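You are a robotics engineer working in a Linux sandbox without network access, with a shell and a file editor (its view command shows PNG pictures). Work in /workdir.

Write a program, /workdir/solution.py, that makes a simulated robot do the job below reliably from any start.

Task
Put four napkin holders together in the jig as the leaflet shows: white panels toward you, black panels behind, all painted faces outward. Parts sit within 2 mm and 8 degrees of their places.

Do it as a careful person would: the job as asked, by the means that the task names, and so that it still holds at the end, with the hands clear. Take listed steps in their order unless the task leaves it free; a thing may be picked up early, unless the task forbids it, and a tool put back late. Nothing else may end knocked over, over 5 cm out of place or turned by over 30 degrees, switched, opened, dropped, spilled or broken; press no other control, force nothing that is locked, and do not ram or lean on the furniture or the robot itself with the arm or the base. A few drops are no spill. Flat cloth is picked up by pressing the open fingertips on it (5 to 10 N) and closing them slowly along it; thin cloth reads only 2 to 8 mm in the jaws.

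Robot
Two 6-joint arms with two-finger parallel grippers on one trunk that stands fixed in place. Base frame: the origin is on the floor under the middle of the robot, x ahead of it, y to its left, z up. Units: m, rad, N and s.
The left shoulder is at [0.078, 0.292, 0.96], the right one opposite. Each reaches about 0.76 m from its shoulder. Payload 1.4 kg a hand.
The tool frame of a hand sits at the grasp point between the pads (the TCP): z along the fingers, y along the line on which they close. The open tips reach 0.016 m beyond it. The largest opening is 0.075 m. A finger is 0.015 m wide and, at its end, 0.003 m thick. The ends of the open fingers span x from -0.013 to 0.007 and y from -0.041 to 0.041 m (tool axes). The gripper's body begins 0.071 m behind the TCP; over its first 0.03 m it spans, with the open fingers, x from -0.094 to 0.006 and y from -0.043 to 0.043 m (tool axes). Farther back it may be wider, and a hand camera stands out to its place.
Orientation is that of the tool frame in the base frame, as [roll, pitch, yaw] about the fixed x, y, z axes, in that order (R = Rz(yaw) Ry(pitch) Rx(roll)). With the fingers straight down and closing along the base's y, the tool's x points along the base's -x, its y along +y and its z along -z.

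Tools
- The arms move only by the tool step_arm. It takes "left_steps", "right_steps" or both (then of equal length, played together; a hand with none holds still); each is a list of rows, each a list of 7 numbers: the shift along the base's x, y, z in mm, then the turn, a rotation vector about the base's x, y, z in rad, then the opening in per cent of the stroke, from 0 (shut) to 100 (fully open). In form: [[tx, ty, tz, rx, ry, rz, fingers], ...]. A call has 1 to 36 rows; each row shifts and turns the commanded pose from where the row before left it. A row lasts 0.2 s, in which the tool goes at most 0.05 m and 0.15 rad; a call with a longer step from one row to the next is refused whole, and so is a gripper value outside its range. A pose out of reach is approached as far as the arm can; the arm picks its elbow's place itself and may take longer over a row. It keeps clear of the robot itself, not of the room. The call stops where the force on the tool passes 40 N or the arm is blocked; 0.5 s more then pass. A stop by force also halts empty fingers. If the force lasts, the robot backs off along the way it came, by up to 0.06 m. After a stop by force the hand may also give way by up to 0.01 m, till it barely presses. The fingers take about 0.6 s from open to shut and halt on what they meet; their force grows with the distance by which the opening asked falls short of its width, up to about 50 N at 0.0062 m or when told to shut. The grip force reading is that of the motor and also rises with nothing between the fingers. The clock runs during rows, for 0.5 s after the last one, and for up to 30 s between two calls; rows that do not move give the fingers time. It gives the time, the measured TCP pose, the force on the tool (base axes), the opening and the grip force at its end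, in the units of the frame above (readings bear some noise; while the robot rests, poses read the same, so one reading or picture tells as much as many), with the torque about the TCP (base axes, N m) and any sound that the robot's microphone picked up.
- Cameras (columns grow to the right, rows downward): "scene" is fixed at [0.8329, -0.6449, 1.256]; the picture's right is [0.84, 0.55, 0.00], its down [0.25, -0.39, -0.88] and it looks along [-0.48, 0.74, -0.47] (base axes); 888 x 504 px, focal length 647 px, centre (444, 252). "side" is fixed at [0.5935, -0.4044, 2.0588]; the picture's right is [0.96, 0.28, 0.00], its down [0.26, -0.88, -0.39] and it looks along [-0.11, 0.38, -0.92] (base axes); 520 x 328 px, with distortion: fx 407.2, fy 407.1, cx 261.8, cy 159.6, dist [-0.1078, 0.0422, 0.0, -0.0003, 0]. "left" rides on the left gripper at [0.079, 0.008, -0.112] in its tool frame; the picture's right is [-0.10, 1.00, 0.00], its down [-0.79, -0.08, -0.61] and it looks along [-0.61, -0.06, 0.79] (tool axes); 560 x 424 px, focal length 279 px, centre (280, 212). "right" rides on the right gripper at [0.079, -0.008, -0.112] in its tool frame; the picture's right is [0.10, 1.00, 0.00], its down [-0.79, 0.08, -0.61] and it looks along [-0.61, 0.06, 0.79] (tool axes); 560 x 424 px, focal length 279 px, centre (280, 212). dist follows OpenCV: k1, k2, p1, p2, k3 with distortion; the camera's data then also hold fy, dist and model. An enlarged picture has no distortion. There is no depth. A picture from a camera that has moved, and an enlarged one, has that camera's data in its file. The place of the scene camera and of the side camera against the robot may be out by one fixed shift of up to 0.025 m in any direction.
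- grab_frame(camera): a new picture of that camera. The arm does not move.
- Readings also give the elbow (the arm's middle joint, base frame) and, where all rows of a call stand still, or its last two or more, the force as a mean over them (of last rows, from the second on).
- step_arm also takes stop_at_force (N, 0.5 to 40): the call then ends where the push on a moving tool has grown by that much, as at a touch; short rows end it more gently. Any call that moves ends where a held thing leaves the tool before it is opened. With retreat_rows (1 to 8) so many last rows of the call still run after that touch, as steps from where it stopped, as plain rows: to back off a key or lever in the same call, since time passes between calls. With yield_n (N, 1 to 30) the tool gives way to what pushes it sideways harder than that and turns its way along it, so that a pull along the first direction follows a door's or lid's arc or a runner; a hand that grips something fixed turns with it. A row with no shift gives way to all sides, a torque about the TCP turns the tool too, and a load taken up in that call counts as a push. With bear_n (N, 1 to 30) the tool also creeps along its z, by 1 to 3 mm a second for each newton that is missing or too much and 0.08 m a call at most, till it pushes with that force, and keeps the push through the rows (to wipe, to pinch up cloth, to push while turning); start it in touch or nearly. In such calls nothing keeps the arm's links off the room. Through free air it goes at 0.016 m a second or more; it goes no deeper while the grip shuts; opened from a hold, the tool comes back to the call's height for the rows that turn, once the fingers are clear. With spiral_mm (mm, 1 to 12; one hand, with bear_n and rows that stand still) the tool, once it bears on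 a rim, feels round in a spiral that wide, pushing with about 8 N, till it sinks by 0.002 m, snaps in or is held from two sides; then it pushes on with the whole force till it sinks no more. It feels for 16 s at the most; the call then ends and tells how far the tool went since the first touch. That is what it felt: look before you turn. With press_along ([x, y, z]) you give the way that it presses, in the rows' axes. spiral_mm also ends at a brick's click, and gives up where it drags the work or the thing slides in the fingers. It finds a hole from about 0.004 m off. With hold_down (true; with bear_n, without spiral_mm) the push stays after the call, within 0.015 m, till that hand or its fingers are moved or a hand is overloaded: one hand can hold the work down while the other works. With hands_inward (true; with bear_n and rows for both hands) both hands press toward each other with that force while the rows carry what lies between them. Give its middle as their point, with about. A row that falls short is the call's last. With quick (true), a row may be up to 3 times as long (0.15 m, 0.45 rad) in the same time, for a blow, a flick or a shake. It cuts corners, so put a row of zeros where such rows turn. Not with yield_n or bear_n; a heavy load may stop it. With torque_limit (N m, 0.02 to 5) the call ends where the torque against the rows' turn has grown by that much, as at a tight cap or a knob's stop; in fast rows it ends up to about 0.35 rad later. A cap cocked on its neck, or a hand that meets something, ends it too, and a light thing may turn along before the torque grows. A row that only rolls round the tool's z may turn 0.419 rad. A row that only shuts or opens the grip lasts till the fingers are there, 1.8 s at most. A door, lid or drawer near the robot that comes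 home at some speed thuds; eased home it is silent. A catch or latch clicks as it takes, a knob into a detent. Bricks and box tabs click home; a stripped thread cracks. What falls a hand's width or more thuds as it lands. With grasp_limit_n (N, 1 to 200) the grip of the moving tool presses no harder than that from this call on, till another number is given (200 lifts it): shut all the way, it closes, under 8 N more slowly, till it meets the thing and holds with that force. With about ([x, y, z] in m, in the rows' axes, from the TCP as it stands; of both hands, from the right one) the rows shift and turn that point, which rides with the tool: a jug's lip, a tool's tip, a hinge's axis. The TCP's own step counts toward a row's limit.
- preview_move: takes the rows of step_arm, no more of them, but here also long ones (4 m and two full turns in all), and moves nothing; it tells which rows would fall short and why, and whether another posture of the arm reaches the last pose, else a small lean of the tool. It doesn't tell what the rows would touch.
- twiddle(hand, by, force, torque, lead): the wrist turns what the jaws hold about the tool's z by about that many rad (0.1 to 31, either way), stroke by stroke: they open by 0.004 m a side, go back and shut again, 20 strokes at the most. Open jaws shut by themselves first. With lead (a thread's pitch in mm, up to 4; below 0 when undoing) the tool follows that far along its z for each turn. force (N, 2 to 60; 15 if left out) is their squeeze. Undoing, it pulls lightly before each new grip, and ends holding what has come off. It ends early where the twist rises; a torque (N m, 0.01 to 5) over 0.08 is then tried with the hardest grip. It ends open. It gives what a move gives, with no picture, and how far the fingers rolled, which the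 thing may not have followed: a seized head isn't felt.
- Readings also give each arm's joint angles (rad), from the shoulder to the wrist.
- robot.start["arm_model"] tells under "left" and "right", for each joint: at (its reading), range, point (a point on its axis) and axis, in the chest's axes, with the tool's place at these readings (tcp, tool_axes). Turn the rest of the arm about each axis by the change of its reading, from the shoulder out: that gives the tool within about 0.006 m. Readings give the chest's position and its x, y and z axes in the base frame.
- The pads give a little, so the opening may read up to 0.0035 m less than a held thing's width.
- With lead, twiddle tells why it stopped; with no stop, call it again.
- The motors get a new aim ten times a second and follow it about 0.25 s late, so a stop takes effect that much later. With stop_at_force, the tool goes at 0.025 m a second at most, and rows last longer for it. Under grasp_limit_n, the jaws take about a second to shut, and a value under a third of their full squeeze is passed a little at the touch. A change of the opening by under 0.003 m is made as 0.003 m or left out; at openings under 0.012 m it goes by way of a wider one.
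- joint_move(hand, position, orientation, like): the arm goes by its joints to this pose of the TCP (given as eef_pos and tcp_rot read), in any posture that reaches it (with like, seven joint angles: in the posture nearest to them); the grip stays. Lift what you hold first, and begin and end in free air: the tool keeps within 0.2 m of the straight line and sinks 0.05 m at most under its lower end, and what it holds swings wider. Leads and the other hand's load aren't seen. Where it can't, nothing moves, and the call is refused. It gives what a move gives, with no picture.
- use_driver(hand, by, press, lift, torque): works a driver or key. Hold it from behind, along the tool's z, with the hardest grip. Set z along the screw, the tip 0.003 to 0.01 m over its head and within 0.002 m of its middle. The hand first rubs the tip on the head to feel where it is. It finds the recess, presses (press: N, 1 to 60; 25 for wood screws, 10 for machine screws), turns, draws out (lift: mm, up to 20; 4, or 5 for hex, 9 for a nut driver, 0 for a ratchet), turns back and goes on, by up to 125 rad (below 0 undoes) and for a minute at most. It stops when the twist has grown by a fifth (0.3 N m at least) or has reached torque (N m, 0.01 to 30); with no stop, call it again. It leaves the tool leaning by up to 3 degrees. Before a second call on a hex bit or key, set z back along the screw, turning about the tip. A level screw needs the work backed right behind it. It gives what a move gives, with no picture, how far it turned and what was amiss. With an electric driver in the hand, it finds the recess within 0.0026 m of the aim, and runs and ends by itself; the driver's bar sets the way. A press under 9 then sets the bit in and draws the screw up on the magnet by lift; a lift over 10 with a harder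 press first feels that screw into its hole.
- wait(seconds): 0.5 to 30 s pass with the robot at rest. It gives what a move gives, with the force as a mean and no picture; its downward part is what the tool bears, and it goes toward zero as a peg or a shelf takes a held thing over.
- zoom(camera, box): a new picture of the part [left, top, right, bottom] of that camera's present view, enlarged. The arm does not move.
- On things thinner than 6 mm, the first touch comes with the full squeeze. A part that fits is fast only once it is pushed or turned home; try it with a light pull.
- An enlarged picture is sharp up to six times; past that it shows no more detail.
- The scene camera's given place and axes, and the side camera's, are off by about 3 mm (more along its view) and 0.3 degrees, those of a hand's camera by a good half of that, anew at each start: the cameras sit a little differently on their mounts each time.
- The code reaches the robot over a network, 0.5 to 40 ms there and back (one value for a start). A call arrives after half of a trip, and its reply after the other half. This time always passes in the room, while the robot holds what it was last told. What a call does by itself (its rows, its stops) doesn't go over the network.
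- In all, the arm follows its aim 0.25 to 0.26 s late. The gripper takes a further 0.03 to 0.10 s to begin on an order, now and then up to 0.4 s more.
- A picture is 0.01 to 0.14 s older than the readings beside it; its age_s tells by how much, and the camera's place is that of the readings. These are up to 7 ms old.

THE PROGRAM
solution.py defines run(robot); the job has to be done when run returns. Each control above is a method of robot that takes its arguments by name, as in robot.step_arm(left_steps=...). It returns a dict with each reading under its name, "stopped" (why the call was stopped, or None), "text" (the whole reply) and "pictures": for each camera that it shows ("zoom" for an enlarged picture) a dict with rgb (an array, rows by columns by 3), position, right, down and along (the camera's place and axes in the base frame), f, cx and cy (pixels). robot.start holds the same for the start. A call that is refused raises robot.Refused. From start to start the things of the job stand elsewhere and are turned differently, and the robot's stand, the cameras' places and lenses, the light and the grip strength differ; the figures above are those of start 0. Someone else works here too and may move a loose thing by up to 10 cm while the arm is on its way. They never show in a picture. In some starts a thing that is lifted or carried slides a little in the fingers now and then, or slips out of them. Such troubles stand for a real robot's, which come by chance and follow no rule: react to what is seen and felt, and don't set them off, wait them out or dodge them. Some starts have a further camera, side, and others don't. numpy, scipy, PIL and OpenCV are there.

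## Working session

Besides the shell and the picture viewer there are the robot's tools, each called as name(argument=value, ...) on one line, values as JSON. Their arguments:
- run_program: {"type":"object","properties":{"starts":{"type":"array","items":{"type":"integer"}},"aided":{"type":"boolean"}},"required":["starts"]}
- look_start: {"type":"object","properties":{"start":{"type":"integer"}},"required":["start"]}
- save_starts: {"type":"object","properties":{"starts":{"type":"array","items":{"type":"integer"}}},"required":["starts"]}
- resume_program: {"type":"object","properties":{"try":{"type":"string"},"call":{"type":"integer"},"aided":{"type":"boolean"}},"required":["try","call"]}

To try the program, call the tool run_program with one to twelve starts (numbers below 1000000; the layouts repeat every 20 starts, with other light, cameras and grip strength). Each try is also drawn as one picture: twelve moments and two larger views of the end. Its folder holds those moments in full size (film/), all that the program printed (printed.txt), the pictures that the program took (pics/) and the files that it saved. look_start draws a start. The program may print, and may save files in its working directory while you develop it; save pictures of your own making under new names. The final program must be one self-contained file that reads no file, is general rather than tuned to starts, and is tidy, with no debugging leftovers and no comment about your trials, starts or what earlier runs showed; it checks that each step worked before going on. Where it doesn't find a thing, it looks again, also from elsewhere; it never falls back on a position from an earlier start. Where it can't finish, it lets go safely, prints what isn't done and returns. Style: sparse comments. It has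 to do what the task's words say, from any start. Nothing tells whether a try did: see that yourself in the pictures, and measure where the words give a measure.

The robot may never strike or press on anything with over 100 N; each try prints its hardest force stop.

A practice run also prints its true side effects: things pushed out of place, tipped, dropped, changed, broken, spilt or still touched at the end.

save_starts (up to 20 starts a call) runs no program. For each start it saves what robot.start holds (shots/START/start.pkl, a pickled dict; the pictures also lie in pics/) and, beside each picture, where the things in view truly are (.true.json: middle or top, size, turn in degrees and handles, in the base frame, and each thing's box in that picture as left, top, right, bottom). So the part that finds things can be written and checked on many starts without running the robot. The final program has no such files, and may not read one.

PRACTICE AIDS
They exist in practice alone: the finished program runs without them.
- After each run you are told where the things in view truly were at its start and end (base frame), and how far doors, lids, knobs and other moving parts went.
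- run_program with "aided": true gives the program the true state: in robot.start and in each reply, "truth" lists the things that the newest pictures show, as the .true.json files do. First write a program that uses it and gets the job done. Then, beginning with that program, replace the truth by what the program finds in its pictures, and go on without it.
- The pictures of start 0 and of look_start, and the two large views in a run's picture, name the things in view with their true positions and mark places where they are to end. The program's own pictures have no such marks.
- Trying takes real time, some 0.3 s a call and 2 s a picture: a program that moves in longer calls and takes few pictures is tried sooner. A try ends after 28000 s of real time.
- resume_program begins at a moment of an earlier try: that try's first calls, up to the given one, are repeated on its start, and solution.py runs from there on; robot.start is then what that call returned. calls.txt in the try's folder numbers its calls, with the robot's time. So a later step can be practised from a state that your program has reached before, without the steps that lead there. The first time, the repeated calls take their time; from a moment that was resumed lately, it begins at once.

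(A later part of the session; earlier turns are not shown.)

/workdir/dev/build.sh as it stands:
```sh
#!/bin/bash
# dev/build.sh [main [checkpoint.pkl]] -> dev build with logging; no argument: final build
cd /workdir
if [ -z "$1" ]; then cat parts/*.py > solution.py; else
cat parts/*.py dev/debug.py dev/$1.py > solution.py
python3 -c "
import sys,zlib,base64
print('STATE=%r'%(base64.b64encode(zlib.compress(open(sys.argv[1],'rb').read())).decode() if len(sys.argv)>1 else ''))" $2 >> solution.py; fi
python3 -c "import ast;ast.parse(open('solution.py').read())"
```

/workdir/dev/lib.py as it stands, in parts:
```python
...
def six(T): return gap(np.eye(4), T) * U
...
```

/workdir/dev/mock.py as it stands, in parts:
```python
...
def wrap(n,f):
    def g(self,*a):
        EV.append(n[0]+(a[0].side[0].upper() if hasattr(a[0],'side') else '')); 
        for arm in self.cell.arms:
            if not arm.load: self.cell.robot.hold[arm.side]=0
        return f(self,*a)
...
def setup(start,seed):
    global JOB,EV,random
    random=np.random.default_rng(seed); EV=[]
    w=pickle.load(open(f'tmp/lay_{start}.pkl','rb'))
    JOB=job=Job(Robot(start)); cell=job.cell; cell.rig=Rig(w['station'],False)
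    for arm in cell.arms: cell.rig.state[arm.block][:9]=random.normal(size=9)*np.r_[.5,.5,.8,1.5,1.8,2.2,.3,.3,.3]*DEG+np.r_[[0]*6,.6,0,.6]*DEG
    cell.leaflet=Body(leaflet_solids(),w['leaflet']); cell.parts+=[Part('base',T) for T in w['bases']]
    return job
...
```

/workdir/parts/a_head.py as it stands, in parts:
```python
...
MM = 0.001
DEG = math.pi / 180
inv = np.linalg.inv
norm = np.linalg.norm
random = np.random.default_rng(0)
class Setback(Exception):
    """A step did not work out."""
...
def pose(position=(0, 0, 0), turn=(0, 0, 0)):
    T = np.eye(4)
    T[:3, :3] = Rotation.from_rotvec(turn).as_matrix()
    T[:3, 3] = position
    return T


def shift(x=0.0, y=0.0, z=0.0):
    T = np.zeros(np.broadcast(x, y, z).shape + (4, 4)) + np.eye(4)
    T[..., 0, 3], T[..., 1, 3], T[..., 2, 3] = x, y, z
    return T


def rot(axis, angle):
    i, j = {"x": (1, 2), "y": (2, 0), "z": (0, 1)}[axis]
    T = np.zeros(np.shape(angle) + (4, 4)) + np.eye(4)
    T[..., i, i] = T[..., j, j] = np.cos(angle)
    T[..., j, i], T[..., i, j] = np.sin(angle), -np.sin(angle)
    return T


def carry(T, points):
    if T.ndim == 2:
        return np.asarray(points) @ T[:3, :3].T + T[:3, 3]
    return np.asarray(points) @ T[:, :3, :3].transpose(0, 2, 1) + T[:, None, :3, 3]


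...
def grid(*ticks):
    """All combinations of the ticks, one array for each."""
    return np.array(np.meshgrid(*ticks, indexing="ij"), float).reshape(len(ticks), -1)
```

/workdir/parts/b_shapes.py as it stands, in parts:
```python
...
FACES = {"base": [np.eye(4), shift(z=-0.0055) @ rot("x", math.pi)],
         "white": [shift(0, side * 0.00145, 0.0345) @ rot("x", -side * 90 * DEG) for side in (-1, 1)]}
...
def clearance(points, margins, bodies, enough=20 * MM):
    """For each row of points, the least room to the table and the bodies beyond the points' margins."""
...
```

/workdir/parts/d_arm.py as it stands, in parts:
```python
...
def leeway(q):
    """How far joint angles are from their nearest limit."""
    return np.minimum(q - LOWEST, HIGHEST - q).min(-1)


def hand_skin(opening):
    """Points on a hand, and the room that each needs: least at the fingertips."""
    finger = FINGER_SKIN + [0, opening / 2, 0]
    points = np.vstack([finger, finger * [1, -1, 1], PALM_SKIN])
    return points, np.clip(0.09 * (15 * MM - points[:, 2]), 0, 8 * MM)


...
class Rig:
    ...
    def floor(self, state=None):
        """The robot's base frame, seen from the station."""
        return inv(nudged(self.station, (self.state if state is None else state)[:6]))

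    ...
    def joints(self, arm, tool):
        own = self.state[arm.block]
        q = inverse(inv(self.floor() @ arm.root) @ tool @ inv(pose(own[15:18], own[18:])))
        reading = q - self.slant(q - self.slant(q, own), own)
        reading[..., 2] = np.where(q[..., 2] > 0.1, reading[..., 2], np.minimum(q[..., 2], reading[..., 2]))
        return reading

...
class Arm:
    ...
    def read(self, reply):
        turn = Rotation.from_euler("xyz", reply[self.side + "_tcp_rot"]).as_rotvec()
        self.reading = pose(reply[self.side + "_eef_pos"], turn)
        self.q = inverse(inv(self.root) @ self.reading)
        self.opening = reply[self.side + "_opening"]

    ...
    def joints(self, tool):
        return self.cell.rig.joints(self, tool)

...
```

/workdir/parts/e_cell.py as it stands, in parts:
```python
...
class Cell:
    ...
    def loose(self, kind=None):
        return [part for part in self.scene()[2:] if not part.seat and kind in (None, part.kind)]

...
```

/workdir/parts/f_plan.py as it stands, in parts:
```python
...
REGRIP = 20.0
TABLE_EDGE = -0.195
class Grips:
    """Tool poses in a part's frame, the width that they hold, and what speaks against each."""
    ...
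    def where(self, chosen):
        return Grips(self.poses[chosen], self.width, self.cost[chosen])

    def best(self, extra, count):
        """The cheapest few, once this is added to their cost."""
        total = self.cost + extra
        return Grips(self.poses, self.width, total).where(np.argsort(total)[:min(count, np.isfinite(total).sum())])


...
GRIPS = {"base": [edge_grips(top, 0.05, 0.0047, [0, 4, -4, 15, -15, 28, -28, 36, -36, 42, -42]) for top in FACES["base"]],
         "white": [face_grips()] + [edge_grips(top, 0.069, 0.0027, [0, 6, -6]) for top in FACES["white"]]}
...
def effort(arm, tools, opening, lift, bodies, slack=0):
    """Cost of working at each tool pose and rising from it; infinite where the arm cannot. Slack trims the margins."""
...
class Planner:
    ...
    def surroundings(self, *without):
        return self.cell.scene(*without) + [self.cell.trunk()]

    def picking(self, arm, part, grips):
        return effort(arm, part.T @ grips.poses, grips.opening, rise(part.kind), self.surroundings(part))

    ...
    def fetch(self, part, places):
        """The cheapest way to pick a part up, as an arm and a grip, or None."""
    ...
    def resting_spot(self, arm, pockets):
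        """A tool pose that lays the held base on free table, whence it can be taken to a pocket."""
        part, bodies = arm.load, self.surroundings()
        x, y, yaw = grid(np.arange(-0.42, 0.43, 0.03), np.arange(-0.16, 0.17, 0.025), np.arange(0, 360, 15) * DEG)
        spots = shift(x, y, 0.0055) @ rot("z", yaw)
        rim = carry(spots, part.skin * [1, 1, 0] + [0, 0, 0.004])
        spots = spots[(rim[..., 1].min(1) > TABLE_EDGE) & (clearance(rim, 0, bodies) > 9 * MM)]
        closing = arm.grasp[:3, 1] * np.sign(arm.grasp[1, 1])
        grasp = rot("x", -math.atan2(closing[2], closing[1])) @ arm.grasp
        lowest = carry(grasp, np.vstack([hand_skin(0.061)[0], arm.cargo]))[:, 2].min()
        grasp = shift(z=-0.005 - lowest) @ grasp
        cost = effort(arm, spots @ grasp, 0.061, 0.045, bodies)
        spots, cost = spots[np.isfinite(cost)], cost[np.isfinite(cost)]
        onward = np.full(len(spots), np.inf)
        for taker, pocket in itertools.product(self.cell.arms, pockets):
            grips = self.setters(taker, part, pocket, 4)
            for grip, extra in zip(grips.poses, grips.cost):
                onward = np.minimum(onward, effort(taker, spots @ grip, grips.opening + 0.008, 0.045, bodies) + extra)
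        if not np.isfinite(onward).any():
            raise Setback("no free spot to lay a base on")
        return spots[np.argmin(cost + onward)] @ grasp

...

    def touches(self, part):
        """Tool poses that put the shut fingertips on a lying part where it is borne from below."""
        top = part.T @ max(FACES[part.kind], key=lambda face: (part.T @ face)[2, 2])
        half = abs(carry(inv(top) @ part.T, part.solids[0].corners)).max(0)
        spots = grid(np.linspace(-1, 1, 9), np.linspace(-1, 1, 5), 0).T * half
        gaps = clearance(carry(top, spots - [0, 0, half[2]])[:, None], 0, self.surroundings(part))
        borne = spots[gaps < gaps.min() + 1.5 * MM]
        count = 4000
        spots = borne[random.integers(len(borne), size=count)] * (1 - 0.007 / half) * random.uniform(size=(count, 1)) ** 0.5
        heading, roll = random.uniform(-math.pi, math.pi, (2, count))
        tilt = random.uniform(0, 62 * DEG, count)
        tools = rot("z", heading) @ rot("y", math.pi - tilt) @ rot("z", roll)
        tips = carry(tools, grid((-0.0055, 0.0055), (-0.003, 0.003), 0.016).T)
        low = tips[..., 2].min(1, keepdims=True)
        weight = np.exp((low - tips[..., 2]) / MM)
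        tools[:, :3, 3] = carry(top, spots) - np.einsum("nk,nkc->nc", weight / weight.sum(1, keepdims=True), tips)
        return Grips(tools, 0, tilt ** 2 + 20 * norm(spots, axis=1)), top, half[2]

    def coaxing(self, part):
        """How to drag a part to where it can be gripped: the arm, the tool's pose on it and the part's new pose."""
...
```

```bash
cd /workdir; (timeout 550 python3 dev/mock.py 0 1 2 3 4 5 6 7 8 9 > tmp/m0.txt 2>&1 &) ; timeout 550 python3 dev/mock.py 18 10 11 12 13 14 15 16 17 19 > tmp/m1.txt 2>&1; sleep 5; cat tmp/m0.txt tmp/m1.txt | cut -c1-400
```

```text
0 ok 24s sim 966 pL iL|pL iL|pL iL|pR sR pL iL|pL hL hR !no free way for the left arm hR iL|pL hL hR iL|pL iL|pL iL|pL hL hR iL|pR hR iL|pL iL|pL iL|
1 ok 29s sim 724 pR iR|pR iR|pR iR|d pL sL pR iR|pR iR|pR iR|pR iR|pR iR|pR iR|pR iR|pR iR|pR iR|
2 ok 34s sim 1044 pL iL|pR iR|pL iL|d d pR sR pL iL|pL hL hR iL|pL hL hR iL|pL iL|pL iL|pR hR hL iR|!the left hand has no view of it iR|!the left hand has no view of it iR|pL hL hR iL|pL iL|pL iL|
3 ok 38s sim 1044 pR iR|pL iL|pL iL|pR sR pL iL|pL hL hR iL|pL hL hR iL|pL iL|pL iL|pR hR hL iR|!the left hand has no view of it iR|pL hL hR iL|pL iL|pL iL|
4 ok 29s sim 952 pL iL|pL iL|pL iL|pR sR pL iL|pL hL hR iL|pL hL hR iL|pL iL|pL iL|pL hL iR|!the left hand has no view of it iR|pL hL hR iL|pL iL|pL iL|
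5 ok 39s sim 987 pL iL|pL iL|pR iR|pL iL|pL hL hR !no free way for the left arm hR iL|pL hL hR iL|pL iL|pL iL|pL hL hR iL|pR hR iL|pL iL|pL hL hR iL|
6 ok 51s sim 1053 pL iL|pR iR|pL iL|pR sR pL iL|pL hL hR iL|pL hL hR iL|pL iL|pL iL|pR hR hL !no free way for the right arm hL !no free way for the right arm hL !no free way for the right arm hL iR|!the left hand has no view of it iR|!the left hand has no view of it iR|!the left hand has no view of it iR|!the left hand has no view of it iR|pL hL 
7 GAVE UP 34s sim 144 pR iR|pL sL pR iR|pR sR !no free spot to lay a base on sR !no free spot to lay a base on sR !no free spot to lay a base on sR !no free spot to lay a base on sR !no free spot to lay a base on sR !no free spot to lay a base on sR !no free spot to lay a base on sR !no free spot to lay a base on sR !no free spot to lay a base on sR 
8 GAVE UP 16s sim 121 pL iL|pL iL|pL iL|pR sR !no free spot to lay a base on sR !no free spot to lay a base on sR !no free spot to lay a base on sR !no free spot to lay a base on sR !no free spot to lay a base on sR !no free spot to lay a base on sR !no free spot to lay a base on sR !no free spot to lay a base on sR !no free spot to lay a base on sR 
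9 GAVE UP 21s sim 25 pL iL|d !a base part lies out of reach d !a base part lies out of reach d !a base part lies out of reach d !a base part lies out of reach d !a base part lies out of reach d !a base part lies out of reach d !a base part lies out of reach d !a base part lies out of reach d !a base part lies out of reach d !a base part lies out of 
18 ok 17s sim 721 pR iR|pR iR|pR iR|pL sL pR iR|pR iR|pR iR|pR iR|pR iR|pR iR|pR iR|pR iR|pR iR|
10 ok 29s sim 1008 pL iL|pL iL|pR iR|pR sR pL iL|pL hL hR iL|pL hL hR iL|pL iL|pL iL|pR hR hL iR|!the left hand has no view of it iR|!the left hand has no view of it iR|pL hL hR iL|pL iL|pL iL|
11 GAVE UP 26s sim 110 pR iR|pL iL|d pL iL|d !a base part lies out of reach d !a base part lies out of reach d !a base part lies out of reach d !a base part lies out of reach d !a base part lies out of reach d !a base part lies out of reach d !a base part lies out of reach d !a base part lies out of reach d !a base part lies out of reach d !a base par
12 ok 38s sim 1041 pL iL|pL iL|pR iR|d pR sR pL iL|pL hL hR iL|pL hL hR iL|pL iL|pL iL|pR hR hL iR|pL hL hR iL|pL iL|pL iL|
13 ok 21s sim 903 pL iL|pL iL|pL iL|pR sR pL iL|pL hL hR iL|pL hL hR iL|pL iL|pL iL|pL hL hR iL|pR hR iL|pL iL|pL iL|
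14 ok 24s sim 947 pL iL|pL iL|pL iL|d pR sR pL iL|pL hL hR iL|pL hL hR iL|pL iL|pL iL|pL hL hR iL|pR hR iL|pL iL|pL iL|
15 ok 32s sim 1008 pL iL|pL iL|pR iR|d pR sR pL iL|pL hL hR iL|pL hL hR iL|pL iL|pL iL|pR hR hL hR iL|pL hL hR iL|pL iL|pL iL|
16 ok 24s sim 897 pL iL|pL iL|pL iL|pL iL|pL hL hR iL|pL hL hR iL|pL iL|pL iL|pL hL hR iL|pR hR iL|pL iL|pL iL|
17 GAVE UP 21s sim 163 pL iL|pL iL|pR sR pL iL|pR sR !no free spot to lay a base on sR !no free spot to lay a base on sR !no free spot to lay a base on sR !no free spot to lay a base on sR !no free spot to lay a base on sR !no free spot to lay a base on sR !no free spot to lay a base on sR !no free spot to lay a base on sR !no free spot to lay a base 
19 GAVE UP 176s sim 1918 pL iL|pR iR|pL iL|d d d d d d d d d d d d d d d d d d d d d d d d d d d d d d d d d d d d d d d d d d d d d d d d d d d d d d d d d d d d d d d d d d d d d d d d d d d d d d d d d d d d d d d d d d d d d d d d d d d d d d d d d d d d d d d d d d d d d d d d d d d d d d d d d d d d d d d d d d d d d d d d d d d d d d d d d d d d 
```

```bash
cd /workdir; cat > dev/t_drag.py <<'E'
import sys; sys.argv_=sys.argv
src=open('dev/mock.py').read().split("if __name__")[0]; exec(src)
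for a in sys.argv[1:]:
    job=setup(int(a)%20,int(a)); cell,plan=job.cell,job.plan
    for p in cell.loose('base'):
        w=plan.fetch(p,job.steps[0])
        b=inv(cell.rig.floor())@p.T
        print(a,six(p.T).round(),'base',b[:3,3],[round(norm((b-arm.root)[:2,3]),3) for arm in cell.arms], w and (w[0].side,six(w[1].poses[0]).round(),w[1].cost))
        if not w:
            touches,top,th=plan.touches(p); bodies=plan.surroundings(p)
            for arm in cell.arms:
                q=arm.joints(shift(z=.002)@touches.poses); e=effort(arm,shift(z=.002)@touches.poses,0,.03,bodies)
                ok=leeway(q)>0
                print('   ',arm.side,'reach',ok.sum(),'min tilt',np.degrees(np.arccos(-touches.poses[ok,2,2])).min() if ok.any() else None,'free',np.isfinite(e).sum())
            c=plan.coaxing(p)
            print('    coax',c and (c[0].side,six(c[2]).round(),np.degrees(np.arccos(-c[1][2,2])).round()))
E
python3 dev/t_drag.py 9 11 19 7 2 12 14 15 1; python3 - <<'E'
import cv2,numpy as np
ims=[cv2.imread(f'/workdir/shots/{s}/pics/000_scene.png') for s in (9,11,19,14)]
cv2.imwrite('/workdir/v/m.png',np.vstack([np.hstack(ims[:2]),np.hstack(ims[2:])]))
E
```

```text
9 [-339.  139.    6.    0.    0.  -27.] base [0.33 0.38 0.75] [np.float64(0.282), np.float64(0.735)] ('left', array([   2.,   -0.,   12., -180.,    0.,   10.]), array([0.51]))
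9 [ -83.  -21.   22.   -0.   -0. -175.] base [0.4  0.09 0.76] [np.float64(0.397), np.float64(0.516)] ('left', array([   4.,   -0.,   12., -179.,    0.,   20.]), array([0.37]))
9 [134.  47.  22.   0.   0. -80.] base [ 0.6  -0.01  0.76] [np.float64(0.623), np.float64(0.609)] None
    left reach 381 min tilt 19.58396537092114 free 278
    right reach 462 min tilt 12.341400738943653 free 201
    coax None
9 [ 122. -165.    6.    0.    0.   96.] base [ 0.44 -0.16  0.75] [np.float64(0.594), np.float64(0.406)] ('right', array([ -4.,   0.,  12.,   0., 167.,   0.]), array([0.61]))
11 [ -73.  124.    6.   -0.   -0. -177.] base [0.51 0.18 0.75] [np.float64(0.461), np.float64(0.659)] None
    left reach 1638 min tilt 0.02012142096192665 free 980
    right reach 232 min tilt 30.021384051417073 free 46
    coax ('left', array([ -87.,  138.,    5.,   -0.,   -0., -177.]), np.float64(15.0))
11 [-333.  116.   15.   -8.   -8.  -86.] base [0.32 0.36 0.75] [np.float64(0.264), np.float64(0.711)] ('left', array([   2.,   -0.,   12., -180.,    0.,   10.]), array([0.41]))
11 [397.  40.  17.  13. -12. -96.] base [ 0.78 -0.21  0.76] [np.float64(0.88), np.float64(0.726)] None
    left reach 0 min tilt None free 0
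    right reach 50 min tilt 39.95733508006651 free 5
    coax None
11 [122. -84.  22.  -0.  -0. -95.] base [ 0.5  -0.1   0.76] [np.float64(0.593), np.float64(0.481)] ('right', array([   4.,   -0.,   12., -179.,    0.,   20.]), array([0.63]))
19 [-74.  26.  22.   0.   0. -54.] base [0.44 0.12 0.76] [np.float64(0.418), np.float64(0.561)] ('left', array([ -4.,   0.,  12.,   0., 167.,   0.]), array([0.44]))
19 [-375.   47.   21.    0.    0.   -2.] base [0.24 0.34 0.76] [np.float64(0.183), np.float64(0.668)] ('left', array([ -7.,   0.,  12.,   0., 154.,   0.]), array([1.16]))
19 [ 103.  -68.   22.   -0.   -0. -142.] base [ 0.49 -0.07  0.76] [np.float64(0.574), np.float64(0.49)] ('right', array([   5.,   -0.,   12., -177.,    0.,   30.]), array([0.65]))
19 [453.  18.  14.  11.   7. 114.] base [ 0.8  -0.26  0.75] [np.float64(0.932), np.float64(0.744)] None
    left reach 0 min tilt None free 0
    right reach 9 min tilt 53.73812223816754 free 6
    coax None
7 [-363.  138.    6.    0.    0.  -22.] base [0.6  0.06 0.75] [np.float64(0.591), np.float64(0.652)] None
    left reach 538 min tilt 11.207643740318137 free 276
    right reach 259 min tilt 26.110288336779778 free 38
    coax ('left', array([-553.,  138.,    5.,    0.,    0.,  -22.]), np.float64(33.0))
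7 [-375.   47.   21.    0.    0.   -2.] base [0.51 0.08 0.76] [np.float64(0.504), np.float64(0.587)] ('left', array([ -5.,   0.,  12.,   0., 160.,   0.]), array([20.42]))
7 [458. -50.  14.   0.  10.  -1.] base [ 0.41 -0.76  0.75] [np.float64(1.116), np.float64(0.58)] ('right', array([-10.,   0.,  12.,   0., 141.,   0.]), array([1.29]))
7 [393. 126.  14.  -6.  -8. -79.] base [ 0.59 -0.69  0.75] [np.float64(1.126), np.float64(0.66)] ('right', array([  55.,   -2.,    7., -154.,   -6.,   75.]), array([23.45]))
2 [-105.   59.   22.    0.    0.  -71.] base [0.44 0.16 0.76] [np.float64(0.402), np.float64(0.596)] ('left', array([   4.,   -0.,   12., -179.,    0.,   20.]), array([0.51]))
2 [-295.  131.    6.    0.    0.   22.] base [0.35 0.35 0.75] [np.float64(0.298), np.float64(0.711)] ('left', array([-15.,   0.,  11.,   0., 134.,   0.]), array([1.48]))
2 [ 279. -154.    6.    0.    0.  -80.] base [ 0.56 -0.26  0.75] [np.float64(0.75), np.float64(0.501)] ('right', array([   5.,   -0.,   12., -177.,    0.,   30.]), array([0.69]))
2 [425. -72.  19.  14.   2. -43.] base [ 0.72 -0.31  0.76] [np.float64(0.895), np.float64(0.66)] None
    left reach 0 min tilt None free 0
    right reach 237 min tilt 30.001213278854024 free 134
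    coax ('right', array([ 425., -142.,    5.,    0.,   -0.,  -42.]), np.float64(40.0))
12 [-113. -155.    6.    0.    0.  -22.] base [0.28 0.02 0.75] [np.float64(0.36), np.float64(0.386)] ('left', array([ -4.,   0.,  12.,   0., 167.,   0.]), array([0.36]))
12 [-375.   47.   21.    0.    0.   -2.] base [0.24 0.34 0.76] [np.float64(0.183), np.float64(0.668)] ('left', array([ -2.,   0.,  12.,   0., 174.,   0.]), array([0.65]))
12 [447. -42.  15.   0.  11.  -2.] base [ 0.76 -0.3   0.75] [np.float64(0.919), np.float64(0.696)] None
    left reach 0 min tilt None free 0
    right reach 61 min tilt 46.24829923649312 free 28
    coax ('right', array([ 421., -138.,    5.,    0.,   -0.,   -2.]), np.float64(54.0))
12 [ 149. -171.    6.    0.    0.  166.] base [ 0.45 -0.18  0.75] [np.float64(0.622), np.float64(0.413)] ('right', array([   0.,   -0.,   11., -180.,    0.,    0.]), array([0.68]))
14 [-64. -51.  22.   0.   0.  23.] base [0.35 0.16 0.76] [np.float64(0.325), np.float64(0.546)] ('left', array([ -2.,   0.,  12.,   0., 174.,   0.]), array([0.38]))
14 [-369.  138.    6.    0.    0.  -86.] base [0.27 0.51 0.75] [np.float64(0.298), np.float64(0.838)] ('left', array([   2.,   -0.,   12., -180.,    0.,   10.]), array([0.4]))
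14 [467. -17.   6.   0.   0.  86.] base [ 0.75 -0.19  0.75] [np.float64(0.849), np.float64(0.702)] None
    left reach 0 min tilt None free 0
    right reach 107 min tilt 38.63769231669979 free 33
    coax ('right', array([ 467., -117.,    5.,    0.,    0.,   86.]), np.float64(46.0))
14 [ 97. -17.  22.   0.   0. -86.] base [0.49 0.07 0.76] [np.float64(0.488), np.float64(0.569)] ('left', array([   4.,   -0.,   12., -179.,    0.,   20.]), array([0.64]))
15 [ -93. -101.   20.   12.  -13.   97.] base [0.33 0.04 0.76] [np.float64(0.376), np.float64(0.436)] ('left', array([   4.,   -0.,   12., -179.,    0.,   20.]), array([0.42]))
15 [-50.  52.  22.   0.   0. -49.] base [0.47 0.12 0.76] [np.float64(0.449), np.float64(0.586)] ('left', array([ -4.,   0.,  12.,   0., 167.,   0.]), array([0.48]))
15 [427. -91.  18.  13.   5. -24.] base [ 0.71 -0.32  0.76] [np.float64(0.897), np.float64(0.648)] None
    left reach 0 min tilt None free 0
    right reach 274 min tilt 26.430235540614067 free 190
    coax ('right', array([ 378., -141.,    5.,   -0.,    0.,  -23.]), np.float64(39.0))
15 [ 260. -154.    6.   -0.   -0. -117.] base [ 0.54 -0.25  0.75] [np.float64(0.731), np.float64(0.488)] ('right', array([   7.,   -0.,   12., -175.,    0.,   40.]), array([0.66]))
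1 [ -87.  -53.   22.   -0.   -0. -133.] base [ 0.41 -0.21  0.76] [np.float64(0.622), np.float64(0.362)] ('right', array([   2.,   -0.,   12., -180.,    0.,   10.]), array([0.41]))
1 [-201.  124.    6.   -0.   -0. -172.] base [ 0.59 -0.1   0.75] [np.float64(0.662), np.float64(0.565)] None
    left reach 221 min tilt 31.26086795505883 free 1
    right reach 699 min tilt 4.07748652915601 free 72
    coax ('right', array([-301.,  124.,    5.,   -0.,   -0., -172.]), np.float64(44.0))
1 [ 240. -154.    6.    0.    0.  -21.] base [ 0.31 -0.54  0.75] [np.float64(0.877), np.float64(0.347)] ('right', array([ -0.,   0.,  11.,   0., 180.,   0.]), array([0.4]))
1 [ 64.  48.  22.   0.   0. -66.] base [ 0.51 -0.36  0.76] [np.float64(0.803), np.float64(0.457)] ('right', array([   4.,   -0.,   12., -179.,    0.,   20.]), array([0.5]))
```

View /workdir/v/m.png

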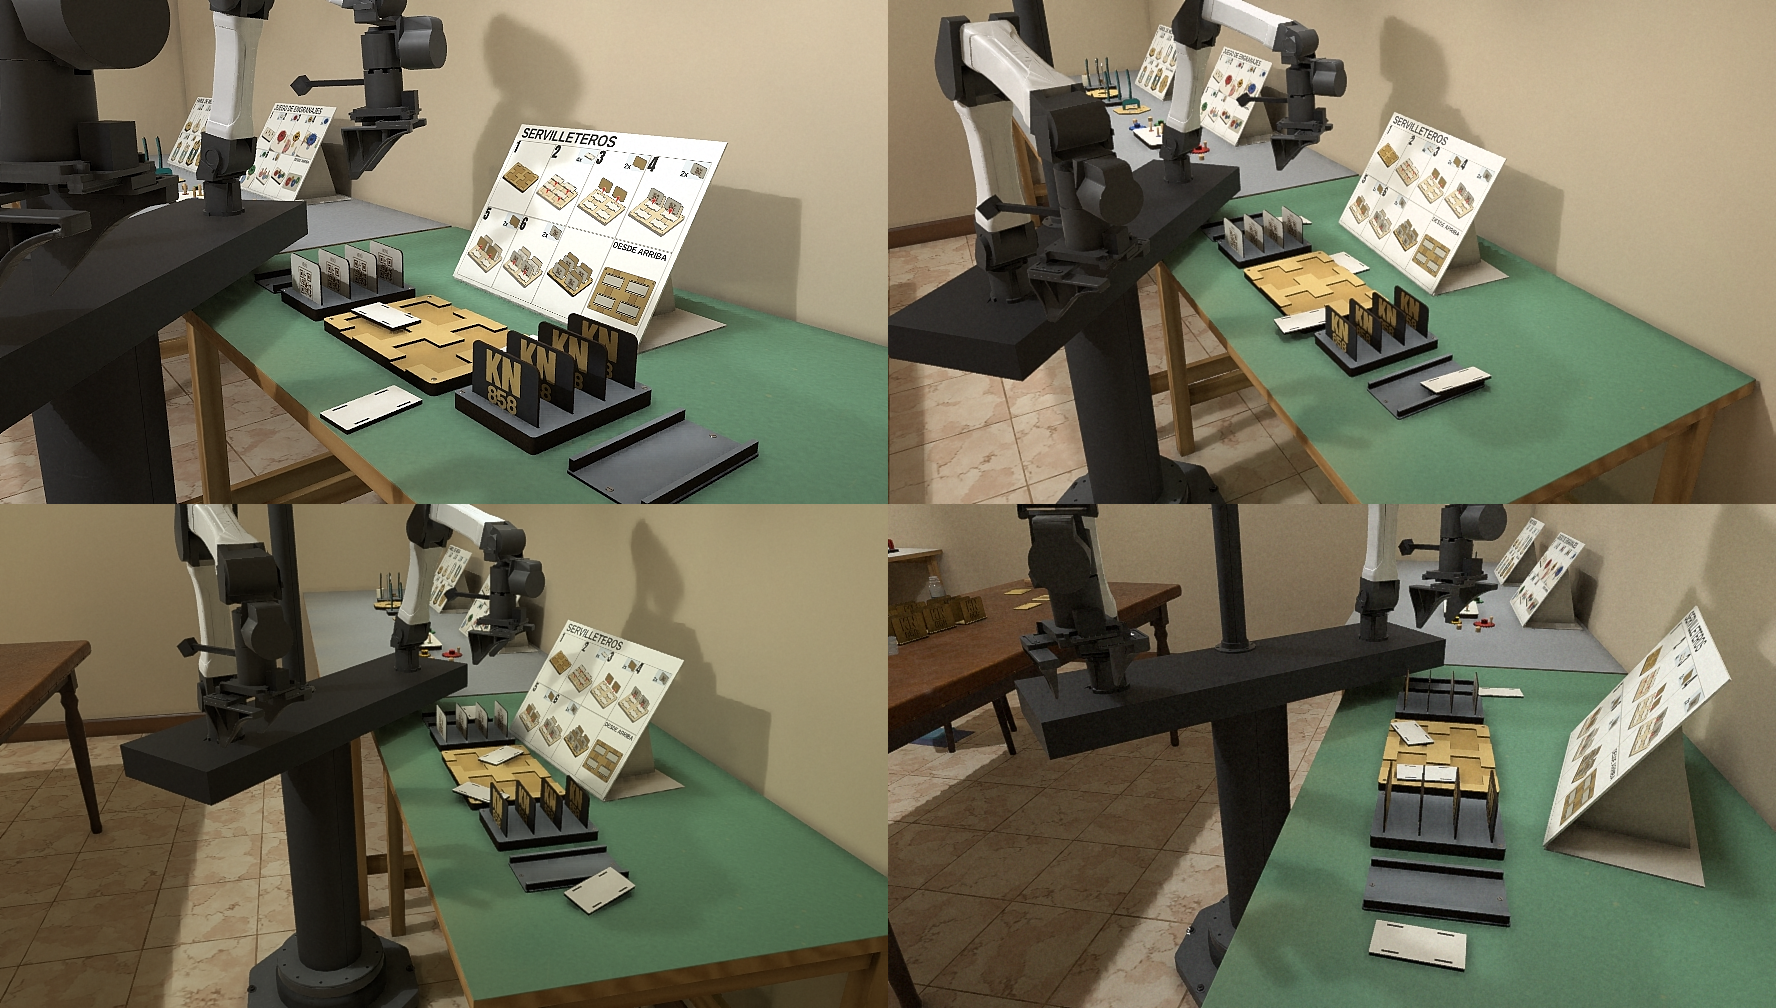

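```bash
cd /workdir; python3 - <<'E'
s=open('parts/f_plan.py').read()
s=s.replace('''        lowest = carry(grasp, np.vstack([hand_skin(0.061)[0], arm.cargo]))[:, 2].min()
        grasp = shift(z=-0.005 - lowest) @ grasp
''','''        points, margins = hand_skin(0.061)
        lowest = min((carry(grasp, points)[:, 2] - margins).min(), carry(grasp, arm.cargo)[:, 2].min())
        grasp = shift(z=-0.005 - lowest) @ grasp
''')
s=s.replace('''        onward = np.full(len(spots), np.inf)
        for taker''','''        onward = 3 * REGRIP + 100 * norm(spots[:, :2, 3] - (self.cell.rig.floor() @ shift(0.4))[:2, 3], axis=1)
        for taker''')
s=s.replace('''        if not np.isfinite(onward).any():
            raise Setback("no free spot''','''        if not len(spots):
            raise Setback("no free spot''')
i=s.index('    def touches(self, part):')
s=s[:i]+'''    def touches(self, part, top):
        """Tool poses that put the shut fingertips on a lying part where it is borne from below."""
        half = abs(carry(inv(top) @ part.T, part.solids[0].corners)).max(0)
        spots = grid(np.linspace(-1, 1, 21), np.linspace(-1, 1, 11), 0).T * half
        gaps = clearance(carry(top, spots - [0, 0, half[2]])[:, None], 0, self.surroundings(part))
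        borne, count = spots[gaps < gaps.min() + 2 * MM], 30000
        ends, share = borne[random.integers(len(borne), size=(2, count))], random.uniform(size=(count, 1)) ** 2
        spots = np.clip(ends[0] + share * (ends[1] - ends[0]), -half + 8 * MM, half - 8 * MM) * [1, 1, 0]
        heading, roll = random.uniform(-math.pi, math.pi, (2, count))
        tilt = random.uniform(0, 62 * DEG, count)
        tools = rot("z", heading) @ rot("y", math.pi - tilt) @ rot("z", roll)
        tips = carry(tools, grid((-0.0055, 0.0055), (-0.003, 0.003), 0.016).T)
        weight = np.exp((tips[..., 2].min(1, keepdims=True) - tips[..., 2]) / MM)
        tools[:, :3, 3] = carry(top, spots) - np.einsum("nk,nkc->nc", weight / weight.sum(1, keepdims=True), tips)
        return Grips(tools, 0, tilt ** 2 + 20 * norm(spots, axis=1))

    def slides(self, part, top):
        """Poses to which a lying part can be drawn: down on the table, or still on what bears it."""
        bodies = self.surroundings(part)
        thickness = np.ptp(carry(inv(top) @ part.T, part.skin)[:, 2])
        level = shift(*top[:2, 3], thickness) @ rot("z", math.atan2(top[1, 0], top[0, 0])) @ inv(top) @ part.T
        outline = carry(part.T, part.skin) + [0, 0, 1.5 * MM]
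        least = min(clearance(outline[None], 0, bodies)[0], 1 * MM) - 1 * MM
        for heading, length in grid(np.arange(0, 360, 15) * DEG, [0.02, 0.04, 0.07, 0.1, 0.14, 0.19]).T:
            slide = length * np.array([math.cos(heading), math.sin(heading), 0])
            swept = outline + np.linspace(0, slide, 20)[:, None]
            if clearance(swept, 0, bodies).min() < least or swept[-1, :, 1].min() < TABLE_EDGE:
                continue
            if clearance(carry(shift(*slide + [0, 0, 0.004]) @ level, part.skin)[None], 0, bodies)[0] > 3 * MM:
                yield shift(*slide) @ level
            elif clearance(swept[-1:], 0, bodies)[0] < 3 * MM:
                yield shift(*slide) @ part.T

    def coaxing(self, part):
        """How to drag a part to where it can be gripped: the arm, the tool's pose on it and the part's new pose."""
        start, bodies, options = part.T, self.surroundings(part), []
        top = start @ max(FACES[part.kind], key=lambda face: (start @ face)[2, 2])
        touches, ends = self.touches(part, top), list(self.slides(part, top))
        for arm in self.cell.arms:
            near = touches.best(np.where(leeway(arm.joints(touches.poses)) > 0, 0, np.inf), 2000)
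            near = near.best(effort(arm, shift(z=0.002) @ near.poses, 0, 0.03, bodies), 80)
            for end in ends:
                tools, slide = near, (end - start)[:3, 3]
                for share in (1, 0.66, 0.33):
                    drawn = shift(*slide * [share, share, share == 1] + [0, 0, 0.002]) @ tools.poses
                    tools = tools.best(effort(arm, drawn, 0, 0.03, bodies) / 3, 80)
                if len(tools.poses):
                    part.T = end
                    cost = min((grips.cost + self.picking(hand, part, grips)).min()
                               for hand in self.cell.arms for grips in GRIPS[part.kind])
                    far = norm((self.cell.rig.floor() @ arm.root - end)[:2, 3])
                    cost = min(cost, 30 + 100 * far) + 0.3 * tools.cost[0] + 8 * norm(slide)
                    options.append((cost + random.uniform(0, 0.1 + self.failures), arm, tools.poses[0], end))
        part.T = start
        return min(options, key=lambda option: option[0])[1:] if options else None
'''
open('parts/f_plan.py','w').write(s)
s=open('dev/t_drag.py').read()
s=s.replace("touches,top,th=plan.touches(p)","top=p.T; touches=plan.touches(p,top); t0=time.time()").replace(".round()))\n",".round()),time.time()-t0)\n")
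s=s.replace("        print(a,six(p.T)","        if not w: print(a,six(p.T)")
open('dev/t_drag.py','w').write(s)
E
python3 dev/t_drag.py 9 11 19 7 2 12 14 15 1 2>&1 | sed 's/np.float64//g'
```

```text
9 [134.  47.  22.   0.   0. -80.] base [ 0.6  -0.01  0.76] [(0.623), (0.609)] None
    left reach 3129 min tilt 16.677473725951963 free 2294
    right reach 3393 min tilt 7.164694414663019 free 1600
    coax ('left', array([116.,  37.,  22.,   0.,   0., -80.]), (30.0)) 38.19752049446106
11 [ -73.  124.    6.   -0.   -0. -177.] base [0.51 0.18 0.75] [(0.461), (0.659)] None
    left reach 12800 min tilt 0.015029676066103852 free 7483
    right reach 1788 min tilt 24.092782699336844 free 398
    coax ('left', array([ -87.,  138.,    5.,   -0.,   -0., -177.]), (13.0)) 21.88706064224243
11 [397.  40.  17.  13. -12. -96.] base [ 0.78 -0.21  0.76] [(0.88), (0.726)] None
    left reach 0 min tilt None free 0
    right reach 470 min tilt 36.69356675069504 free 71
    coax ('right', array([379., -27.,  17.,  13., -12., -96.]), (58.0)) 3.6734533309936523
19 [453.  18.  14.  11.   7. 114.] base [ 0.8  -0.26  0.75] [(0.932), (0.744)] None
    left reach 0 min tilt None free 0
    right reach 67 min tilt 52.874493864600794 free 13
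    coax ('right', array([ 453., -122.,   14.,   11.,    7.,  114.]), (57.0)) 1.1401646137237549
7 [-363.  138.    6.    0.    0.  -22.] base [0.6  0.06 0.75] [(0.591), (0.652)] None
    left reach 4113 min tilt 7.084577106121621 free 1998
    right reach 2004 min tilt 17.667143409590825 free 220
    coax ('left', array([-553.,  138.,    5.,    0.,    0.,  -22.]), (22.0)) 10.763617992401123
2 [425. -72.  19.  14.   2. -43.] base [ 0.72 -0.31  0.76] [(0.895), (0.66)] None
    left reach 0 min tilt None free 0
    right reach 2074 min tilt 24.07785780015531 free 1214
    coax ('right', array([ 303., -142.,   19.,   14.,    2.,  -43.]), (40.0)) 3.399299383163452
12 [447. -42.  15.   0.  11.  -2.] base [ 0.76 -0.3   0.75] [(0.919), (0.696)] None
    left reach 0 min tilt None free 0
    right reach 690 min tilt 31.782129686546 free 329
    coax ('right', array([ 421., -138.,    5.,    0.,   -0.,   -2.]), (48.0)) 4.960841178894043
14 [467. -17.   6.   0.   0.  86.] base [ 0.75 -0.19  0.75] [(0.849), (0.702)] None
    left reach 0 min tilt None free 0
    right reach 794 min tilt 31.524743714421923 free 312
    coax ('right', array([ 467., -117.,    5.,    0.,    0.,   86.]), (45.0)) 4.746464014053345
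15 [427. -91.  18.  13.   5. -24.] base [ 0.71 -0.32  0.76] [(0.897), (0.648)] None
    left reach 0 min tilt None free 0
    right reach 1998 min tilt 25.02068049486418 free 1291
    coax ('right', array([ 341., -141.,   18.,   13.,    5.,  -24.]), (37.0)) 8.800109386444092
1 [-201.  124.    6.   -0.   -0. -172.] base [ 0.59 -0.1   0.75] [(0.662), (0.565)] None
    left reach 1685 min tilt 21.412854434945782 free 15
    right reach 5324 min tilt 0.008267971548467472 free 652
    coax ('left', array([-301.,  124.,    5.,   -0.,   -0., -172.]), (39.0)) 9.406270742416382
```

```bash
cd /workdir; python3 - <<'E'
s=open('parts/f_plan.py').read()
s=s.replace('''        for heading, length in grid(np.arange(0, 360, 15) * DEG, [0.02, 0.04, 0.07, 0.1, 0.14, 0.19]).T:''','''        for length, heading in grid([0.02, 0.04, 0.07, 0.1, 0.14, 0.19], np.arange(0, 360, 20) * DEG).T:''')
i=s.index('    def coaxing(self, part):')
s=s[:i]+'''    def coaxing(self, part):
        """How to drag a part to where it can be gripped: the arm, the tool's pose on it and the part's new pose."""
        start, bodies, best, least = part.T, self.surroundings(part), None, np.inf
        top = start @ max(FACES[part.kind], key=lambda face: (start @ face)[2, 2])
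        touches, reach = self.touches(part, top), []
        for arm in self.cell.arms:
            near = touches.best(np.where(leeway(arm.joints(touches.poses)) > 0, 0, np.inf), 2000)
            reach.append((arm, near.best(effort(arm, shift(z=0.002) @ near.poses, 0, 0.03, bodies), 60)))
        for end, (arm, tools) in itertools.product(self.slides(part, top), reach):
            slide = (end - start)[:3, 3]
            for share in (1, 0.66, 0.33):
                drawn = shift(*slide * [share, share, share == 1] + [0, 0, 0.002]) @ tools.poses
                tools = tools.best(effort(arm, drawn, 0, 0.03, bodies) / 3, 60)
            cost = 0.3 * tools.cost.min(initial=np.inf) + 15 * norm(slide) + random.uniform(0, 0.1 + self.failures)
            if cost + 1 < least:
                part.T, grips = end, GRIPS[part.kind][0]
                ease = np.sort(np.concatenate([grips.cost + self.picking(hand, part, grips) for hand in self.cell.arms]))
                cost += min(ease[8], 30 + 100 * norm((self.cell.rig.floor() @ arm.root - end)[:2, 3]))
                if cost < least:
                    best, least = (arm, tools.poses[0], end), cost
        part.T = start
        return best
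'''
open('parts/f_plan.py','w').write(s)
E
(timeout 550 python3 dev/mock.py 7 8 9 1 2 > tmp/m0.txt 2>&1 &) ; timeout 550 python3 dev/mock.py 11 17 19 12 14 > tmp/m1.txt 2>&1; sleep 10; cat tmp/m0.txt tmp/m1.txt | cut -c1-300
```

```text
7 ok 33s sim 812 pR iR|pL sL pR iR|pR sR pR iR|d pL sL pR iR|pR iR|pR iR|pR iR|pR iR|pR iR|pR iR|pR iR|pR iR|
8 ok 49s sim 966 pL iL|pL iL|pL iL|pR sR pL iL|pL hL hR iL|pL hL hR iL|pL iL|pL iL|pL hL hR iL|pR hR iL|pL iL|pR iR|
9 ok 41s sim 1056 pL iL|d pR iR|pL iL|pR sR pL iL|pL hL hR iL|pL hL hR iL|pL iL|pL iL|pR hR hL hR iL|pL hL hR iL|pL iL|pL iL|
1 ok 24s sim 729 pR iR|pR iR|pR iR|d pL sL pR iR|pR iR|pR iR|pR iR|pR iR|pR iR|pR iR|pR iR|pR iR|
11 ok 36s sim 982 pR iR|pL iL|d pL iL|d pR sR pL iL|pL hL hR iL|pL hL hR iL|pL iL|pL iL|pL hL iR|!the left hand has no view of it iR|!the left hand has no view of it iR|pL hL hR iL|pL iL|pL iL|
17 ok 25s sim 957 pL iL|pL iL|pR sR pL iL|pR sR pL iL|pL hL hR iL|pL hL hR iL|pL iL|pL iL|pL hL hR iL|pR hR iL|pL iL|pL iL|
19 GAVE UP 283s sim 1878 pL iL|pR iR|pL iL|d d d d d d d d d d d d d d d d d d d d d d d d d d d d d d d d d d d d d d d d d d d d d d d d d d d d d d d d d d d d d d d d d d d d d d d d d d d d d d d d d d d d d d d d d d d d d d d d d d d d d d d d d d d d d d d d d d d d d d d d d d d d d d d d d
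12 ok 57s sim 1014 pL iL|pL iL|pR iR|d pR sR pL iL|pL hL hR iL|pL hL hR iL|pL iL|pL iL|pR hR hL iR|!the left hand has no view of it iR|pL hL hR !no free way for the left arm hR !no free way for the left arm hR !no free way for the left arm hR !no free way for the left arm hR iL|pL iL|pL iL|
14 ok 26s sim 939 pL iL|pL iL|pL iL|d pR sR pL iL|pL hL hR iL|pL hL hR iL|pL iL|pL iL|pL hL hR iL|pR hR iL|pL iL|pL iL|
```

```bash
cd /workdir; python3 - <<'E'
s=open('parts/f_plan.py').read()
s=s.replace("swept[-1, :, 1].min() < TABLE_EDGE:","top[1, 3] + slide[1] < TABLE_EDGE + 0.035:")
open('parts/f_plan.py','w').write(s)
s=open('dev/mock.py').read()
s=s.replace("        EV.append(n[0]+","        if len(EV)>90: raise RuntimeError('loop')\n        if V and n=='drag': print('   drag',six(a[0].T).round())\n        EV.append(n[0]+")
open('dev/mock.py','w').write(s)
E
V=1 timeout 100 python3 dev/mock.py 19 2>&1 | sed 's/np.float64//g' | grep -E "drag|ok|GAVE" | head -20 | cut -c1-250; dev/build.sh main_t
```

```text
   drag [453.  18.  14.  11.   7. 114.]
   drag [436. -80.  14.  11.   7. 114.]
   drag [ 448. -149.    5.    0.   -0.  114.]
19 ok 27s sim 1030 pL iL|pR iR|pL iL|d d d pR sR pL iL|pL hL hR iL|pL hL hR iL|pL iL|pL iL|pL hL iR|!the left hand has no view of it iR|!the left hand has no view of it iR|pL hL hR iL|pL iL|pL iL|
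```

run_program(starts=[18,14])

```text
start 18: the program ran to its end; ended at 1078 s after 668 calls; force stops 0; side effects: none; picture: runs/015_start18/film.png
truly, at the start (base frame, m): white panel middle [0.393, -0.07, 0.783], turned -90.0 degrees; white panel middle [0.441, -0.07, 0.783], turned -90.0 degrees; white panel middle [0.489, -0.07, 0.783], turned -90.0 degrees; white panel middle [0.537, -0.07, 0.783], turned -90.0 degrees; white base middle [0.419, 0.075, 0.758], turned -88.0 degrees; white base middle [0.623, -0.012, 0.743], turned -46.0 degrees; black panel middle [0.392, -0.53, 0.783], turned -90.0 degrees; black panel middle [0.44, -0.53, 0.783], turned -90.0 degrees; black panel middle [0.488, -0.53, 0.783], turned -90.0 degrees; black panel middle [0.536, -0.53, 0.783], turned -90.0 degrees; white base middle [0.394, -0.76, 0.751], turned -106.0 degrees; white base middle [0.499, -0.385, 0.759], turned 121.0 degrees
truly, at the end (base frame, m): white panel middle [0.491, -0.237, 0.789], turned -90.0 degrees; white panel middle [0.49, -0.365, 0.789], turned -90.0 degrees; white panel middle [0.397, -0.236, 0.789], turned -90.0 degrees; white panel middle [0.398, -0.364, 0.789], turned -90.0 degrees; white base middle [0.51, -0.365, 0.755], turned 90.0 degrees; white base middle [0.419, -0.236, 0.755], turned -90.0 degrees; black panel middle [0.439, -0.364, 0.789], turned 90.0 degrees; black panel middle [0.439, -0.236, 0.789], turned 90.0 degrees; black panel middle [0.531, -0.365, 0.789], turned 90.0 degrees; black panel middle [0.531, -0.236, 0.789], turned 90.0 degrees; white base middle [0.511, -0.237, 0.755], turned 90.0 degrees; white base middle [0.419, -0.364, 0.755], turned 90.0 degrees
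DONE
cpu 110 setbacks: ['c595 the white part does not sit']

start 14: the program ran to its end; ended at 1367 s after 788 calls; force stops 0; side effects: none; picture: runs/015_start14/film.png
truly, at the start (base frame, m): white panel middle [0.221, 0.264, 0.783], turned -45.0 degrees; white panel middle [0.255, 0.298, 0.783], turned -45.0 degrees; white panel middle [0.289, 0.332, 0.783], turned -45.0 degrees; white panel middle [0.323, 0.366, 0.783], turned -45.0 degrees; white base middle [0.353, 0.161, 0.759], turned -22.0 degrees; white base middle [0.271, 0.511, 0.743], turned -131.0 degrees; black panel middle [0.546, -0.062, 0.783], turned -45.0 degrees; black panel middle [0.58, -0.028, 0.783], turned -45.0 degrees; black panel middle [0.614, 0.006, 0.783], turned -45.0 degrees; black panel middle [0.648, 0.04, 0.783], turned -45.0 degrees; white base middle [0.753, -0.19, 0.743], turned 41.0 degrees; white base middle [0.491, 0.072, 0.759], turned -131.0 degrees; leaflet middle [0.697, 0.302, 0.873], turned -60.0 degrees
truly, at the end (base frame, m): white panel middle [0.433, 0.06, 0.789], turned -45.0 degrees; white panel middle [0.343, 0.151, 0.789], turned -45.0 degrees; white panel middle [0.5, 0.127, 0.789], turned -45.0 degrees; white panel middle [0.408, 0.217, 0.789], turned -45.0 degrees; white base middle [0.357, 0.165, 0.755], turned -45.0 degrees; white base middle [0.447, 0.075, 0.755], turned 135.0 degrees; black panel middle [0.464, 0.091, 0.789], turned 135.0 degrees; black panel middle [0.371, 0.18, 0.789], turned 135.0 degrees; black panel middle [0.527, 0.154, 0.789], turned 135.0 degrees; black panel middle [0.437, 0.246, 0.789], turned 135.0 degrees; white base middle [0.513, 0.139, 0.755], turned -45.0 degrees; white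 base middle [0.422, 0.231, 0.755], turned 135.0 degrees
DONE
cpu 120 setbacks: ['c159 a base part is no longer where it was', 'c176 a base part is no longer where it was', 'c193 a base part is no longer where it was', 'c284 the black part is not to be made out in the hand']
```

View /workdir/runs/015_start14/film.png

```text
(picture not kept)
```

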